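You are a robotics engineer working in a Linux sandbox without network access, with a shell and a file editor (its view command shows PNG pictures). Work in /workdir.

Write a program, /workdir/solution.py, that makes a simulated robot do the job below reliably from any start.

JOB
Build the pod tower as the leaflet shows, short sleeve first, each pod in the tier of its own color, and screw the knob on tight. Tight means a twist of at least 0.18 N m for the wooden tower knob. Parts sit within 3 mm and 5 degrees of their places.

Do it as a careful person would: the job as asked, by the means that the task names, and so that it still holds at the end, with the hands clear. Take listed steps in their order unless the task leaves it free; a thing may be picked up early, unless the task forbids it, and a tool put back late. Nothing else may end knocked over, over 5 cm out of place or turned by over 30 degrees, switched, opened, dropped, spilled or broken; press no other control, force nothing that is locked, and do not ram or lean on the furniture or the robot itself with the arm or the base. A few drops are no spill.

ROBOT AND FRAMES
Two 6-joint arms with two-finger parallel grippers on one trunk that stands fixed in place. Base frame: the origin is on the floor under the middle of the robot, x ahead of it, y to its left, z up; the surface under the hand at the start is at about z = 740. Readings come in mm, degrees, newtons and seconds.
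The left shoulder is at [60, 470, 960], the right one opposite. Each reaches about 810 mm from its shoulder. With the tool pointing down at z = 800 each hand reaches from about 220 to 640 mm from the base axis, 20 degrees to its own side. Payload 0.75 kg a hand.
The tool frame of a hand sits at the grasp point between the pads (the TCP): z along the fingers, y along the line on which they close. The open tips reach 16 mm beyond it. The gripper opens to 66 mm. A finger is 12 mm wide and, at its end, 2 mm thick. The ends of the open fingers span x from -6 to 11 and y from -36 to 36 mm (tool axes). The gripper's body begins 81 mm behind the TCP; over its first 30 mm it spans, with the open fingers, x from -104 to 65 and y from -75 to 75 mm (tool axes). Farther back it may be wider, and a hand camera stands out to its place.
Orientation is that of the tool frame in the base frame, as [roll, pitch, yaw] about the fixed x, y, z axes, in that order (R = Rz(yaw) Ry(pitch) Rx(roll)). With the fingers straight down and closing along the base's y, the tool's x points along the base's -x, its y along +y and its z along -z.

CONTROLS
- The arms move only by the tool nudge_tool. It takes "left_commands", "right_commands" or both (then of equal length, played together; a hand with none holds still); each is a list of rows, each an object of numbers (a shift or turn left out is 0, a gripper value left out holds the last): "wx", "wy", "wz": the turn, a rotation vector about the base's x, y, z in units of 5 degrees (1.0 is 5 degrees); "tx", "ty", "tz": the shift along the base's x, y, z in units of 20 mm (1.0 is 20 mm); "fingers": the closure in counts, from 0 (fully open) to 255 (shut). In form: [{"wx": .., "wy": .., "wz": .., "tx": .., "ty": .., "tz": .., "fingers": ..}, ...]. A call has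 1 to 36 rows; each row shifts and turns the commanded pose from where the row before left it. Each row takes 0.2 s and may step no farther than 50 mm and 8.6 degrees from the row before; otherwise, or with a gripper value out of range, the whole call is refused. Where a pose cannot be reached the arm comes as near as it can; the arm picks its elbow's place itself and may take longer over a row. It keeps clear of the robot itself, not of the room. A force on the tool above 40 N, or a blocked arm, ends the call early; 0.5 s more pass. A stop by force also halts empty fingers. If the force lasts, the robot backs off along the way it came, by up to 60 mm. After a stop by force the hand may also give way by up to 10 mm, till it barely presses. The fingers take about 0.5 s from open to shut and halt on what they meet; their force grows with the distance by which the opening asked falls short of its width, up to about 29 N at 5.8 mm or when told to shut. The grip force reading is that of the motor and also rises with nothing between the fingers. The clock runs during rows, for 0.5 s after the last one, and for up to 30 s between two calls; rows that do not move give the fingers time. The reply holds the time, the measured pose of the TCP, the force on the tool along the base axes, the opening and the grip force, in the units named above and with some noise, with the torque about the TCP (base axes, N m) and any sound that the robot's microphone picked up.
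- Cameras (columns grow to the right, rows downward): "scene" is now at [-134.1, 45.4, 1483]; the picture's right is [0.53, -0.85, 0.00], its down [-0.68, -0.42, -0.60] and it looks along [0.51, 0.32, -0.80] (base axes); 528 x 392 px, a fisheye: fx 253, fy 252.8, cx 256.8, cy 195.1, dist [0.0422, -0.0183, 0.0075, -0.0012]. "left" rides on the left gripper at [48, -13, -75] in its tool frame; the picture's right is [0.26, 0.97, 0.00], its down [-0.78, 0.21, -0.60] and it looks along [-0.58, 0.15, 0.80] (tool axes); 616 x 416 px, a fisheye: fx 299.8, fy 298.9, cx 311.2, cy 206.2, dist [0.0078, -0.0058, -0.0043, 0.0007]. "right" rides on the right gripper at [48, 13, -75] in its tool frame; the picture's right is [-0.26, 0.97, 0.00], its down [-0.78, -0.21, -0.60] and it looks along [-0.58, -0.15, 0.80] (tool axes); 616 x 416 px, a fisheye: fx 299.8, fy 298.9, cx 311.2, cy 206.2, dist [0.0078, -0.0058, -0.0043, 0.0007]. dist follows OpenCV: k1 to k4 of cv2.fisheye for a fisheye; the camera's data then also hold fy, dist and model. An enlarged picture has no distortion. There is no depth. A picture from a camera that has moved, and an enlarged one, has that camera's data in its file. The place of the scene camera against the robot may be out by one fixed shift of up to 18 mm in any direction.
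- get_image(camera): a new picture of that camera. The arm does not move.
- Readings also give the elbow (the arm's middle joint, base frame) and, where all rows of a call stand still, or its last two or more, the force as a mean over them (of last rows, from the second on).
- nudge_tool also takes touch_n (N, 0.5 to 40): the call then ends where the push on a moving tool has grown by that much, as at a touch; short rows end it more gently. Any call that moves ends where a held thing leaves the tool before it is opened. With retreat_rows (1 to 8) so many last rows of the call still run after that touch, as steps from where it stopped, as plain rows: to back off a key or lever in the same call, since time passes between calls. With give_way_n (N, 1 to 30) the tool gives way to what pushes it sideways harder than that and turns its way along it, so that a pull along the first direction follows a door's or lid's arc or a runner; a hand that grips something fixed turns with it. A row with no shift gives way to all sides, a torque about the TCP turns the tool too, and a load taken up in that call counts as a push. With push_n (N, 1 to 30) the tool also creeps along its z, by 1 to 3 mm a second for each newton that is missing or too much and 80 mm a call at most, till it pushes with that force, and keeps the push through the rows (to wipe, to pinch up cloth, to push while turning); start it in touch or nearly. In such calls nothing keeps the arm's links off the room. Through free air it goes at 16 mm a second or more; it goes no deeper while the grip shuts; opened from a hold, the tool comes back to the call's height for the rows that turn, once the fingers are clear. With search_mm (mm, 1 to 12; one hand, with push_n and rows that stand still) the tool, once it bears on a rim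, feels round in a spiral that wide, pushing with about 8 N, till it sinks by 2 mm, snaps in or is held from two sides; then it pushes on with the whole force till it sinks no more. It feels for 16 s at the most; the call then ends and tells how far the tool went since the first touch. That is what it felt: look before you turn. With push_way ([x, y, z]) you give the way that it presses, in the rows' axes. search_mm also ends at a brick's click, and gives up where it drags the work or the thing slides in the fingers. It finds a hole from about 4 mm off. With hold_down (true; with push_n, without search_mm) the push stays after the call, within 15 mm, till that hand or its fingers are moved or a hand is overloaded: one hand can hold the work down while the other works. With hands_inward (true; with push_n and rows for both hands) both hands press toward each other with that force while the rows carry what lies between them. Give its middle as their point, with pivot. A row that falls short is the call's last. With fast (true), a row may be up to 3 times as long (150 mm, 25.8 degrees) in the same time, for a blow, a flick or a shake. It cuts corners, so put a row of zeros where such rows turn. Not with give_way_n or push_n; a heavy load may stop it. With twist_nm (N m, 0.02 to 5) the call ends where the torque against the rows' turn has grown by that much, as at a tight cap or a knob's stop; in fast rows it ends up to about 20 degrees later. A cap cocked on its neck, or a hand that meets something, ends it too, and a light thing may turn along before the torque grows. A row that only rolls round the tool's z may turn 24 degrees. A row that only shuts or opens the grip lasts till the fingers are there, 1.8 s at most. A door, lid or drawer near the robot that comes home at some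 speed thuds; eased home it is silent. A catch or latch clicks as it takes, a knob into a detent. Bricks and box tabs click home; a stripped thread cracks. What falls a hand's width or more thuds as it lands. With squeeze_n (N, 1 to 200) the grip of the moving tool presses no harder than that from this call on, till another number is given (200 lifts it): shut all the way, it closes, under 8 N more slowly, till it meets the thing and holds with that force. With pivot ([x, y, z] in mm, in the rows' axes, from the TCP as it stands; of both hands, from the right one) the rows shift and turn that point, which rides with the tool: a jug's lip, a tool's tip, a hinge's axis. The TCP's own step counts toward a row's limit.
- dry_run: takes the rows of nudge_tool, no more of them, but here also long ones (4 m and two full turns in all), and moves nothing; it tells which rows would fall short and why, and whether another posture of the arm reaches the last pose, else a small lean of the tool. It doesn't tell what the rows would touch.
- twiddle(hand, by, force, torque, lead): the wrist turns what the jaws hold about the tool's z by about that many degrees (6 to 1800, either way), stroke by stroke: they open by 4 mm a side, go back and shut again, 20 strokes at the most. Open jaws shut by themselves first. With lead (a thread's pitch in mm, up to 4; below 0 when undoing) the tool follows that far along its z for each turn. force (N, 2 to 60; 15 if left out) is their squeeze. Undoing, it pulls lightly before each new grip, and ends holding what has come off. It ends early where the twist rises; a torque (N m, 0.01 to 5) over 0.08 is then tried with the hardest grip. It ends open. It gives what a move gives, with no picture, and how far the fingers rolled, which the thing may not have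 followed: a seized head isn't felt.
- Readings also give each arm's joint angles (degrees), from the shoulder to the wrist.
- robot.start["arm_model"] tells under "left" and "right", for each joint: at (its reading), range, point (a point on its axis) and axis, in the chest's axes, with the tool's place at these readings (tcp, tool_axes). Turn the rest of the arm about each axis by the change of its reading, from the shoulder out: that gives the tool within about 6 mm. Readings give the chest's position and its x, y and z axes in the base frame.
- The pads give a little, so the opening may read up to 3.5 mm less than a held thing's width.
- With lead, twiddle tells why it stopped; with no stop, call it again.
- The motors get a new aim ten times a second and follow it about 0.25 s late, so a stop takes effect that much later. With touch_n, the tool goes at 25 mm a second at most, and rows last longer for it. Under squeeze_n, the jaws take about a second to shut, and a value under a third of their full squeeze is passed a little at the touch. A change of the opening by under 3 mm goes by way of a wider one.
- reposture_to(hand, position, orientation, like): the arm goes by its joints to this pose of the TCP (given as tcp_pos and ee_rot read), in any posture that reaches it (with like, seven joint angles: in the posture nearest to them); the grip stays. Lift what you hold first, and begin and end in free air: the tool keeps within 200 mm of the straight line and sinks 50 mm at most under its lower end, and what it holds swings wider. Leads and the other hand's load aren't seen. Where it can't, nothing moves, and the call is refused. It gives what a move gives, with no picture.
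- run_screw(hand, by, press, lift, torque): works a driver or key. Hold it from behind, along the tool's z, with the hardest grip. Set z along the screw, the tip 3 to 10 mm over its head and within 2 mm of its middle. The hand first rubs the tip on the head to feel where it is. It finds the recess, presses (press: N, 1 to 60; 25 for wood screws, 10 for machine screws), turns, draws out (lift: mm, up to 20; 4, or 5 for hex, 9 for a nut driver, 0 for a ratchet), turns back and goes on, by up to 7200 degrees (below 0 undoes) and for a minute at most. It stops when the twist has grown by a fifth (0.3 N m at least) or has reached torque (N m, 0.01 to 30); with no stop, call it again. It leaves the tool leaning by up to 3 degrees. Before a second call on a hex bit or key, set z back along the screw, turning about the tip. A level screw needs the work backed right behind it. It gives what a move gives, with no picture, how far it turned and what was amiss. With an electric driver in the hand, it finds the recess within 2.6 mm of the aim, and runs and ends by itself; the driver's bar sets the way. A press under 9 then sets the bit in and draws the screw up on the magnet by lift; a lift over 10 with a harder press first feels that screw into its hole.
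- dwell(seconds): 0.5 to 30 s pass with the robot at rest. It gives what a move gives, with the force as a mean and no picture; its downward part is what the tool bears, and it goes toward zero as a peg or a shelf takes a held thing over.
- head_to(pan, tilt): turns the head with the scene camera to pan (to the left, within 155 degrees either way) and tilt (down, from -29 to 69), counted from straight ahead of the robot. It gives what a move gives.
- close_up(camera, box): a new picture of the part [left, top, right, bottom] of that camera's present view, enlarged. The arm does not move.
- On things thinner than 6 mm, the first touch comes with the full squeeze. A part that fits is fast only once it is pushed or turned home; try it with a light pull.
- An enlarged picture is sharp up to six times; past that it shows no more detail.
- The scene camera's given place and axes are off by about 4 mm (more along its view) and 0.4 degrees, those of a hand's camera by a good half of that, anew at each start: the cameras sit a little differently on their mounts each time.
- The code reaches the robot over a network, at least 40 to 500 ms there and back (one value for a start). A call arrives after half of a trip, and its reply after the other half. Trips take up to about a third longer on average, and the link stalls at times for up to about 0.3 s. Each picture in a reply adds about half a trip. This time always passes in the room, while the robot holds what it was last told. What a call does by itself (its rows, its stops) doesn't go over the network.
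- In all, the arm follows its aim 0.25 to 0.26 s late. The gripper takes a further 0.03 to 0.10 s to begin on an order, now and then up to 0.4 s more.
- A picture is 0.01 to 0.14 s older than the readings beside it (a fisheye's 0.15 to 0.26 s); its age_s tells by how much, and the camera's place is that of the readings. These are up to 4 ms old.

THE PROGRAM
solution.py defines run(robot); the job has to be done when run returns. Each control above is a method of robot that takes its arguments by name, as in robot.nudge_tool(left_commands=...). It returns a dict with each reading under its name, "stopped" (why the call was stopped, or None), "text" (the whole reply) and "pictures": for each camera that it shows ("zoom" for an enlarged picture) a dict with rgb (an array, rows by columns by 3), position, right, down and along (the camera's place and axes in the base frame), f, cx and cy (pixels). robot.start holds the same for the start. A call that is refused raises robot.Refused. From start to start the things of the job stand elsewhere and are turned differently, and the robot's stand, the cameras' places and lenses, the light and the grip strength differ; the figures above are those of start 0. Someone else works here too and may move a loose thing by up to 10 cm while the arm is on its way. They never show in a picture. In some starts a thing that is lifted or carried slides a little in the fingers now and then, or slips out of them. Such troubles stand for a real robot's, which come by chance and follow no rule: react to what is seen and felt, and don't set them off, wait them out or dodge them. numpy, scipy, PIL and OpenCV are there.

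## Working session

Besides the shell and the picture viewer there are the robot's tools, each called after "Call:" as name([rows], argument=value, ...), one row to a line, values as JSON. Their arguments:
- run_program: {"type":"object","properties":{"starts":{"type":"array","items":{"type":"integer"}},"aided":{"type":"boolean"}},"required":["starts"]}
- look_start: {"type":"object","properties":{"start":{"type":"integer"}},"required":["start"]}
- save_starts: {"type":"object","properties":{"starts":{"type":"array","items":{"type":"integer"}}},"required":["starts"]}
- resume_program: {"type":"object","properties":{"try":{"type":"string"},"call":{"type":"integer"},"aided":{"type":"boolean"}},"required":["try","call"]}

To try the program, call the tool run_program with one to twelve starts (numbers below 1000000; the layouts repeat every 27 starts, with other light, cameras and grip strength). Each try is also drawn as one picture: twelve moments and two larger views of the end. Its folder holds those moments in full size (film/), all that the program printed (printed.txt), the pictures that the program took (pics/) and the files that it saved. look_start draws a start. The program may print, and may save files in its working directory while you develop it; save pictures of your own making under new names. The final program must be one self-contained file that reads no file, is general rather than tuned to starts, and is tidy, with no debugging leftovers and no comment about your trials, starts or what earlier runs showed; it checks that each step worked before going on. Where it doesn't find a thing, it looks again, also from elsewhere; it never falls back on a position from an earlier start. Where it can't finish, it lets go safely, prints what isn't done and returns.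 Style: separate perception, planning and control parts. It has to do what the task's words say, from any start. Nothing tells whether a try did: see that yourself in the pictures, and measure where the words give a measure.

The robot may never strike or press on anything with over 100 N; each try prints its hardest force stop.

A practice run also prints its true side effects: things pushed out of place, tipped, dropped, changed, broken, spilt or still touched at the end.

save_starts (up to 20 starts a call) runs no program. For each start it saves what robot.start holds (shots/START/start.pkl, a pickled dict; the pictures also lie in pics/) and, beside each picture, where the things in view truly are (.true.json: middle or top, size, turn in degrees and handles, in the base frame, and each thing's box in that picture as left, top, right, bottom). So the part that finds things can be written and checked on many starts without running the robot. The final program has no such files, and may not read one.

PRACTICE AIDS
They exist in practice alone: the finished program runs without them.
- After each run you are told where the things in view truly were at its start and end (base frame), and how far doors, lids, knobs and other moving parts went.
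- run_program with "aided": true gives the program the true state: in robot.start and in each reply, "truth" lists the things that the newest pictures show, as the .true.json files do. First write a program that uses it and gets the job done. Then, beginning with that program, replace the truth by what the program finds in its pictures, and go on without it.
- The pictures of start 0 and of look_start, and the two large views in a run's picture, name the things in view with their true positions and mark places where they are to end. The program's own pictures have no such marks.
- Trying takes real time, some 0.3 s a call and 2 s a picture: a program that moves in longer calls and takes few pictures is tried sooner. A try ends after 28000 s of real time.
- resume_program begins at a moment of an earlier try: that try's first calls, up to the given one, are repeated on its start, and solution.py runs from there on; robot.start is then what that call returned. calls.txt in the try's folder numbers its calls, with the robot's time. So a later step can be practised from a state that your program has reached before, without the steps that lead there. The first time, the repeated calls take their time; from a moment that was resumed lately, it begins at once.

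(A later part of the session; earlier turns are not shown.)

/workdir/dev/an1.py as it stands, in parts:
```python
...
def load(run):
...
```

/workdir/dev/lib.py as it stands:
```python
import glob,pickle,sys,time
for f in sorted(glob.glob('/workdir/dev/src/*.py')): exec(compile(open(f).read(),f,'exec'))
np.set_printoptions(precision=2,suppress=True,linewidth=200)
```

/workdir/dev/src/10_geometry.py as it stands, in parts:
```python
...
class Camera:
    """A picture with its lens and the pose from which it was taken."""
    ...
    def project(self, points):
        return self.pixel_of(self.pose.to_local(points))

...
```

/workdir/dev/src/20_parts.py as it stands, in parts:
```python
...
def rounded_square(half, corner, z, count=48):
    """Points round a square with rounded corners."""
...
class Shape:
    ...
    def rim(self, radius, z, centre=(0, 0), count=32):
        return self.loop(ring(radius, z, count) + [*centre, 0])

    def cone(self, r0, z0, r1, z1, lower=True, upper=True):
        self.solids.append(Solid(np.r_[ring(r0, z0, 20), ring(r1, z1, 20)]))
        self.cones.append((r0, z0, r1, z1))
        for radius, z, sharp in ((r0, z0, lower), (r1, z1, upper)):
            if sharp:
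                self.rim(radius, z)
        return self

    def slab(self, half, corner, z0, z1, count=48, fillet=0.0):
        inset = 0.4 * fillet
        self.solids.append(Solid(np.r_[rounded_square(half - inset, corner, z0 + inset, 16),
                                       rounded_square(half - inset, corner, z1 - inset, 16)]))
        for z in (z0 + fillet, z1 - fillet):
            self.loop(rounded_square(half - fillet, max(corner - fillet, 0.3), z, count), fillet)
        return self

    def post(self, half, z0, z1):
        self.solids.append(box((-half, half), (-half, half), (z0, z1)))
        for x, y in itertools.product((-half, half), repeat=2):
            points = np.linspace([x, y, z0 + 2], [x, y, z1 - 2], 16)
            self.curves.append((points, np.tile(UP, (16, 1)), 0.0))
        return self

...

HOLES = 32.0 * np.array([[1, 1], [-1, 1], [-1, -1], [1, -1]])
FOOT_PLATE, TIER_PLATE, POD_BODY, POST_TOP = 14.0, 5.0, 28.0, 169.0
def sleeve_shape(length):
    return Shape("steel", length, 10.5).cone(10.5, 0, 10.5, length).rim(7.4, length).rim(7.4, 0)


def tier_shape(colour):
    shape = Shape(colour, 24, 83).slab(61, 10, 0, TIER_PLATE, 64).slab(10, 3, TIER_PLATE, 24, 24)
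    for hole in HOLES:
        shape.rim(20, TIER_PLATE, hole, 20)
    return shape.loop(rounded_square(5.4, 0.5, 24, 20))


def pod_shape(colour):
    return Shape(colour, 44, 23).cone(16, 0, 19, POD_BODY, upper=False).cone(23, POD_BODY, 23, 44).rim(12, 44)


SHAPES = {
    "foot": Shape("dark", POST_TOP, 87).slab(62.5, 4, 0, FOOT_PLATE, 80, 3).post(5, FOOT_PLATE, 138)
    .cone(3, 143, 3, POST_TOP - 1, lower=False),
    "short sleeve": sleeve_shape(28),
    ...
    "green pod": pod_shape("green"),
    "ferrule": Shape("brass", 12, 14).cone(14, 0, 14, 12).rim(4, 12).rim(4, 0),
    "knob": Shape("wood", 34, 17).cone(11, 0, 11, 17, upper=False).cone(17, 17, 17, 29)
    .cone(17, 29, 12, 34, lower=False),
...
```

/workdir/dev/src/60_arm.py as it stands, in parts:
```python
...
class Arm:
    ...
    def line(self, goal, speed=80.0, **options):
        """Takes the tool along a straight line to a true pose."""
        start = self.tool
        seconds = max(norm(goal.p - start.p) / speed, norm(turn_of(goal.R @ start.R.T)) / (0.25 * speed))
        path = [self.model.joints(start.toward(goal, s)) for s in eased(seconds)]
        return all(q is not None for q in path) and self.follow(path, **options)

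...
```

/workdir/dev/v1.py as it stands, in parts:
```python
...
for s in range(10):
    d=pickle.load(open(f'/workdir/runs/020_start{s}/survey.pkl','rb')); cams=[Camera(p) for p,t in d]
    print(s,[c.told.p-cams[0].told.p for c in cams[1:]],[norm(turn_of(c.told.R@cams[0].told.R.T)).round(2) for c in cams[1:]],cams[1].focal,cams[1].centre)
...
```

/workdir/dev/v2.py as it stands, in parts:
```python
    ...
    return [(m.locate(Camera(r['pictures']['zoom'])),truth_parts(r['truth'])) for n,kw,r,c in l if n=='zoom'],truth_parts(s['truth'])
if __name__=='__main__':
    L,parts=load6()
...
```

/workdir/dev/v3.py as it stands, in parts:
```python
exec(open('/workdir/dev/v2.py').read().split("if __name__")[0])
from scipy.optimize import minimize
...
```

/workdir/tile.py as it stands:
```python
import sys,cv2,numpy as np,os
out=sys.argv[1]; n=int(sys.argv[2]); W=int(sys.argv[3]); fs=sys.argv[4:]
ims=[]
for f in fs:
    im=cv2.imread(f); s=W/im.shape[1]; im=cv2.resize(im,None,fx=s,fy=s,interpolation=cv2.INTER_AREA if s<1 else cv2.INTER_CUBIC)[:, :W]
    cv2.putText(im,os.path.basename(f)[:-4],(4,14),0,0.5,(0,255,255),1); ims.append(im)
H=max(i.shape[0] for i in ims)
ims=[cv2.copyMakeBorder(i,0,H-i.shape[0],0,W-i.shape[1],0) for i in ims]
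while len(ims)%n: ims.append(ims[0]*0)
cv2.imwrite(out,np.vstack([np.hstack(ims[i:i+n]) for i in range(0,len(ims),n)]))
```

View /workdir/m1.png

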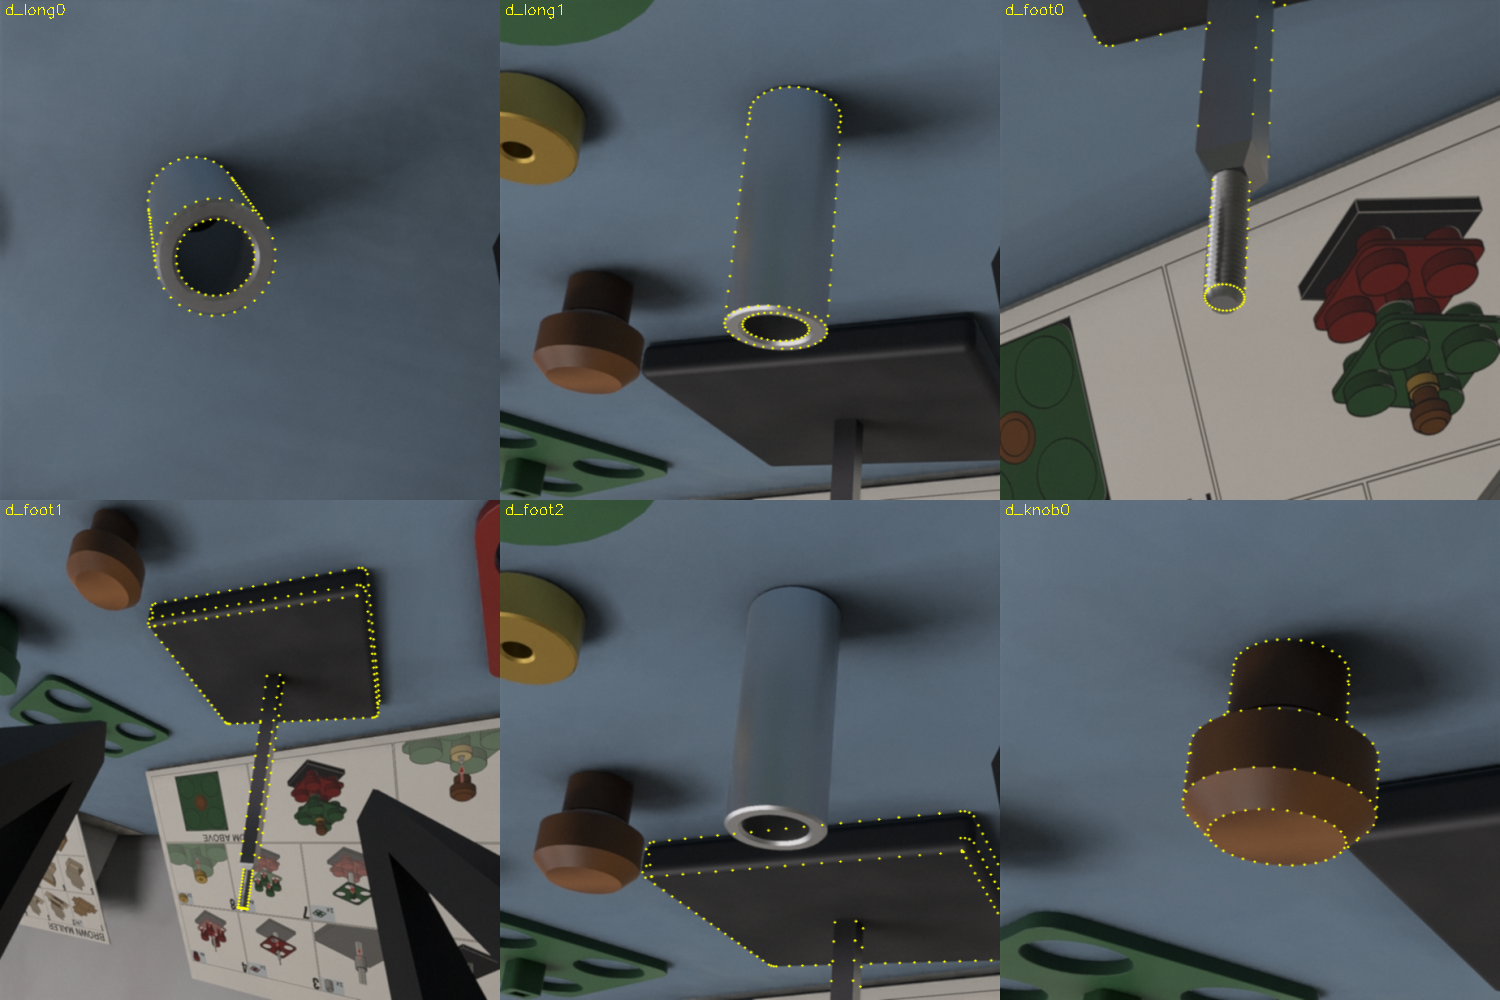

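```bash
cd /workdir; python - <<'E'
s=open('dev/src/20_parts.py').read()
s=s.replace("HOLES = 32.0 *","HOLES = 34.0 *")
s=s.replace('.cone(10.5, 0, 10.5, length).rim(7.4, length).rim(7.4, 0)','.cone(10.5, 0.2, 10.5, length - 0.2).rim(6.9, length - 0.4).rim(6.9, 0.4)')
s=s.replace('.slab(61, 10, 0, TIER_PLATE, 64).slab(10, 3, TIER_PLATE, 24, 24)','.slab(61, 12, 0, TIER_PLATE, 64).slab(9.4, 4, TIER_PLATE, 24, 24)')
s=s.replace('shape.rim(20, TIER_PLATE','shape.rim(20.3, TIER_PLATE').replace('rounded_square(5.4, 0.5','rounded_square(5, 0.5')
s=s.replace('.cone(16, 0, 19, POD_BODY, upper=False).cone(23, POD_BODY, 23, 44).rim(12, 44)','.cone(15.4, 0, 19.7, POD_BODY, upper=False).cone(22.8, POD_BODY, 22.8, 44).rim(11.6, 44)')
s=s.replace('.slab(62.5, 4, 0, FOOT_PLATE, 80, 3).post(5, FOOT_PLATE, 138)','.slab(62.3, 4, 0, FOOT_PLATE, 80, 2.3).post(4.45, FOOT_PLATE, 138)').replace('.cone(3, 143, 3, POST_TOP - 1','.cone(2.85, 143, 2.85, POST_TOP - 0.6')
s=s.replace('.rim(4, 12).rim(4, 0)','.rim(3.6, 11.6).rim(3.6, 0.4)').replace('.cone(11, 0, 11, 17, upper=False).cone(17, 17, 17, 29)','.cone(11, 0, 11, 18, upper=False).cone(17, 18, 17, 29)')
open('dev/src/20_parts.py','w').write(s)
E
ls runs/015_start22/*.png runs/016_start22/*.png runs/019_start49/*.png runs/018_start49/*.png | tr '\n' ' '
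```

```text
runs/015_start22/film.png runs/015_start22/s0.png runs/015_start22/s0z.png runs/015_start22/s1.png runs/015_start22/s2.png runs/015_start22/s_hand.png runs/015_start22/t0.png runs/015_start22/t0z.png runs/015_start22/t1.png runs/015_start22/t2.png runs/015_start22/t_hand.png runs/016_start22/f0.png runs/016_start22/f0z.png runs/016_start22/f1.png runs/016_start22/f2.png runs/016_start22/film.png runs/016_start22/k0.png runs/016_start22/k0z.png runs/016_start22/k1.png runs/016_start22/s0.png runs/016_start22/s0z.png runs/016_start22/s1.png runs/016_start22/t0.png runs/016_start22/t0z.png runs/016_start22/t1.png runs/016_start22/t2.png runs/018_start49/f0.png runs/018_start49/f0z.png runs/018_start49/f1.png runs/018_start49/film.png runs/018_start49/k.png runs/018_start49/k0.png runs/018_start49/k0z.png runs/018_start49/k1.png runs/019_start49/f0.png runs/019_start49/f0z.png runs/019_start49/f1.png runs/019_start49/film.png runs/019_start49/k0.png runs/019_start49/k0z.png runs/019_start49/k1.png 
```

```bash
cd /workdir/runs; python ../tile.py ../m1.png 3 520 015_start22/s0.png 015_start22/s0z.png 015_start22/s_hand.png 015_start22/t0.png 015_start22/t0z.png 015_start22/t_hand.png 019_start49/f0.png 019_start49/f0z.png 019_start49/k0z.png
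```

```text
(no output)
```

View /workdir/m1.png

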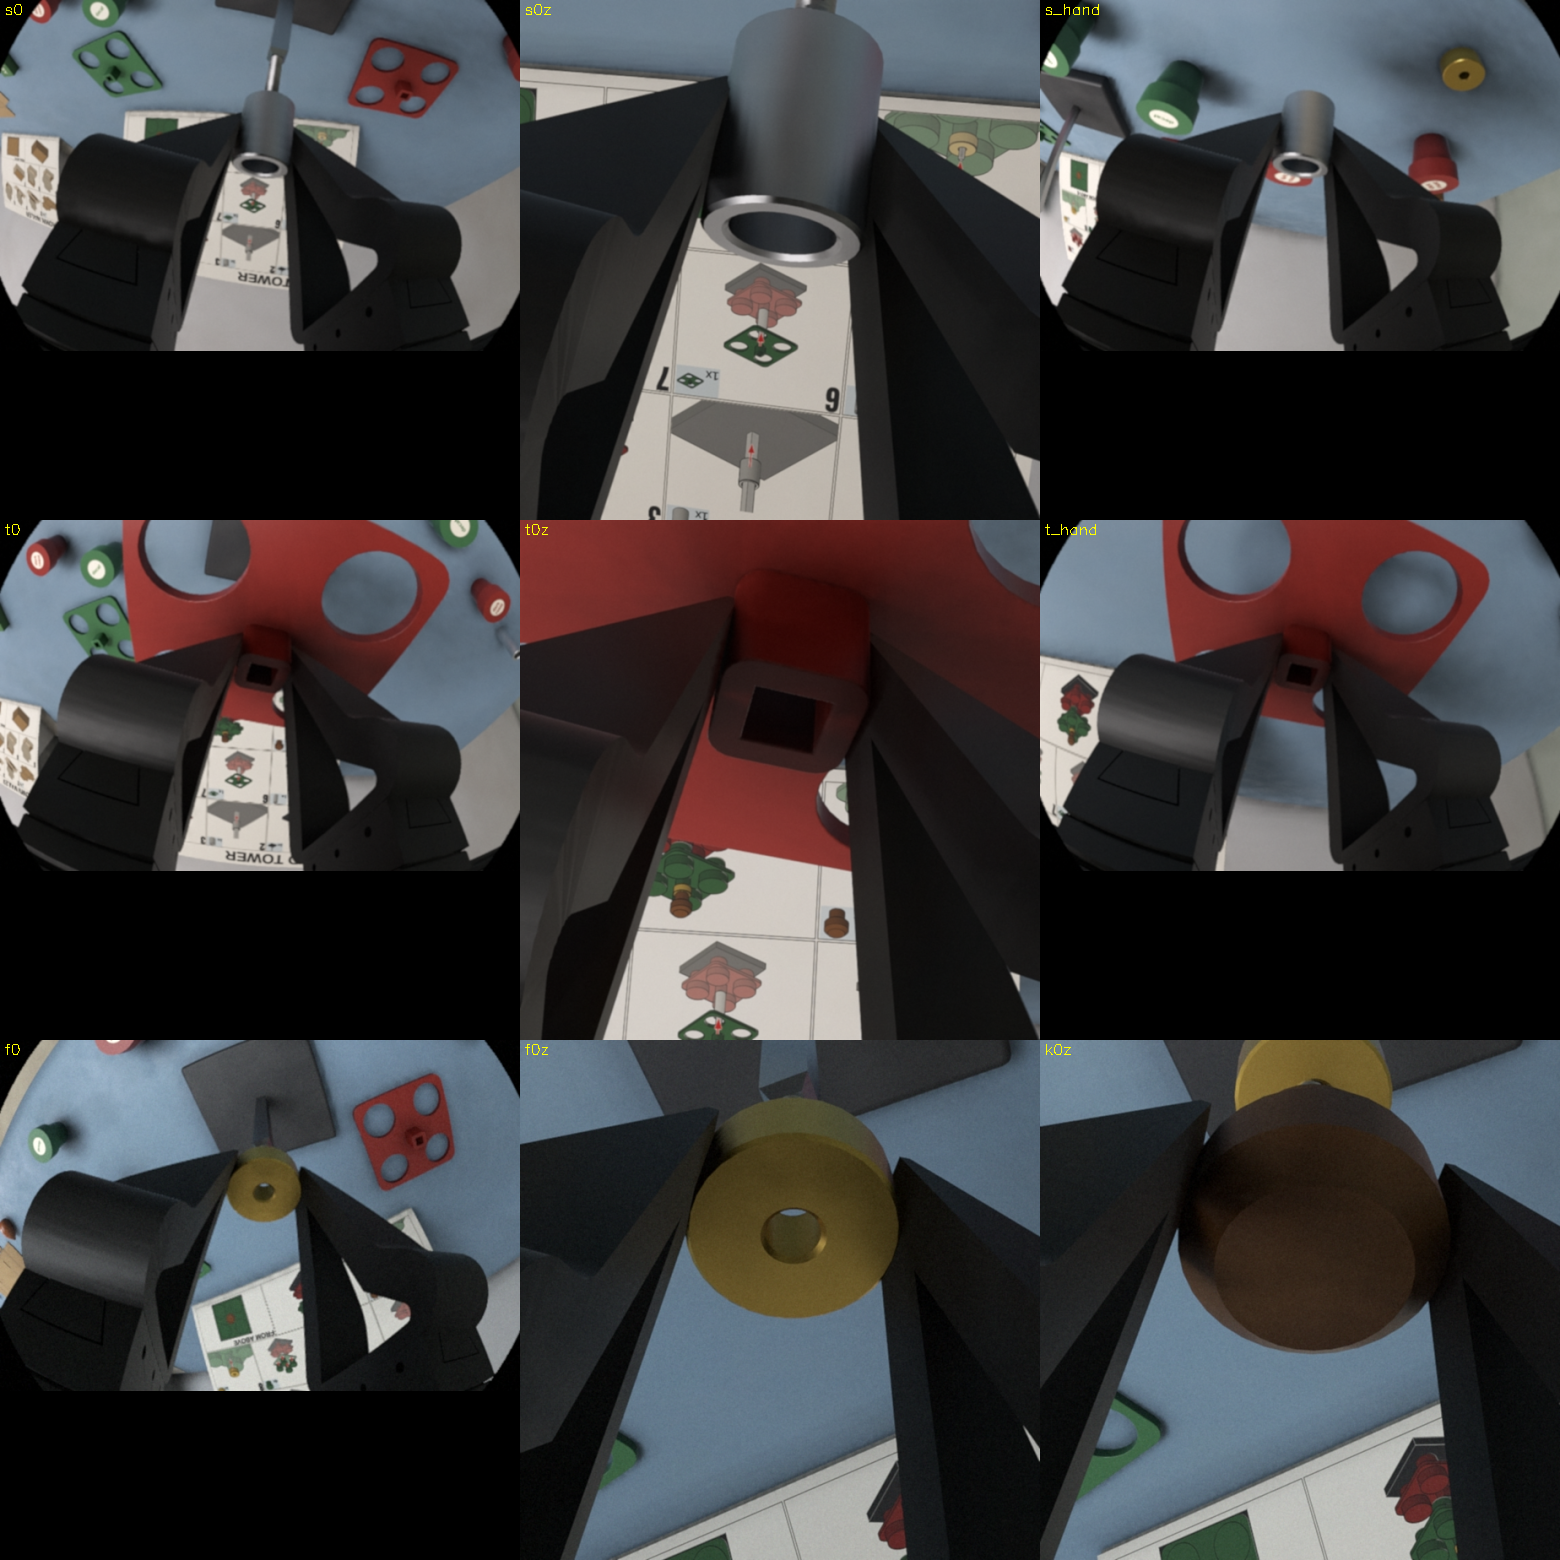

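```bash
cd /workdir; cat > dev/v4.py <<'E'
exec(open('/workdir/dev/v2.py').read().split("if __name__")[0])
def mosaic(cams):
    X,Y=np.meshgrid(np.arange(900,150,-1.),np.arange(750,-750,-1.),indexing='ij'); P=np.stack([X,Y,np.full_like(X,740)],-1)
    out=np.zeros(X.shape+(3,),np.uint8); best=np.full(X.shape,-1e9)
    for i,c in enumerate(cams):
        uv=c.project(P).astype(np.float32); m=np.minimum(uv,c.size-1-uv).min(-1) if i else np.zeros(X.shape)
        im=cv2.remap(c.rgb,uv[...,0],uv[...,1],cv2.INTER_LINEAR); t=m>best; out[t]=im[t]; best[t]=m[t]
    return out
plot=np.full((900,1500,3),255,np.uint8)
for s in range(10):
    d=pickle.load(open(f'/workdir/runs/020_start{s}/survey.pkl','rb')); m=cv2.GaussianBlur(mosaic([Camera(p) for p,t in d]),(0,0),1.2)[200:620,200:1300]
    f=m.reshape(-1,3).astype(float)+4; tab=np.median(f,0); print(s,tab)
    idx=np.random.permutation(len(f))[:150000]; f=f[idx]
    for k,ref in enumerate((np.ones(3),tab/np.array([100,125,150.]))):
        l=np.log(f/ref); a=l[:,0]-l[:,1]; b=l[:,2]-l[:,1]
        u=(a*250+250+750*k).astype(int).clip(0,1499); v=(250-b*400).astype(int).clip(0,899); plot[v,u]=np.minimum(255,f[:,::-1]*1.4)
for k in (0,1):
    for a in np.arange(-1,2,0.25): cv2.putText(plot,'%.2f'%a,(int(a*250+250+750*k)-12,890),0,0.35,(0,0,0)); cv2.line(plot,(int(a*250+250+750*k),0),(int(a*250+250+750*k),880),(220,220,220))
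for b in np.arange(-1.5,0.6,0.25): cv2.putText(plot,'%.2f'%b,(0,int(250-b*400)),0,0.35,(0,0,0)); cv2.line(plot,(30,int(250-b*400)),(1500,int(250-b*400)),(220,220,220))
cv2.imwrite('m1.png',plot)
E
python dev/v4.py
```

```text
0 [104. 122. 140.]
1 [ 82.  99. 110.]
2 [82. 94. 97.]
3 [102. 118. 130.]
4 [ 84.  98. 111.]
5 [72. 86. 90.]
6 [81. 93. 97.]
7 [ 78.  93. 103.]
8 [77. 90. 99.]
9 [ 95. 105. 108.]
```

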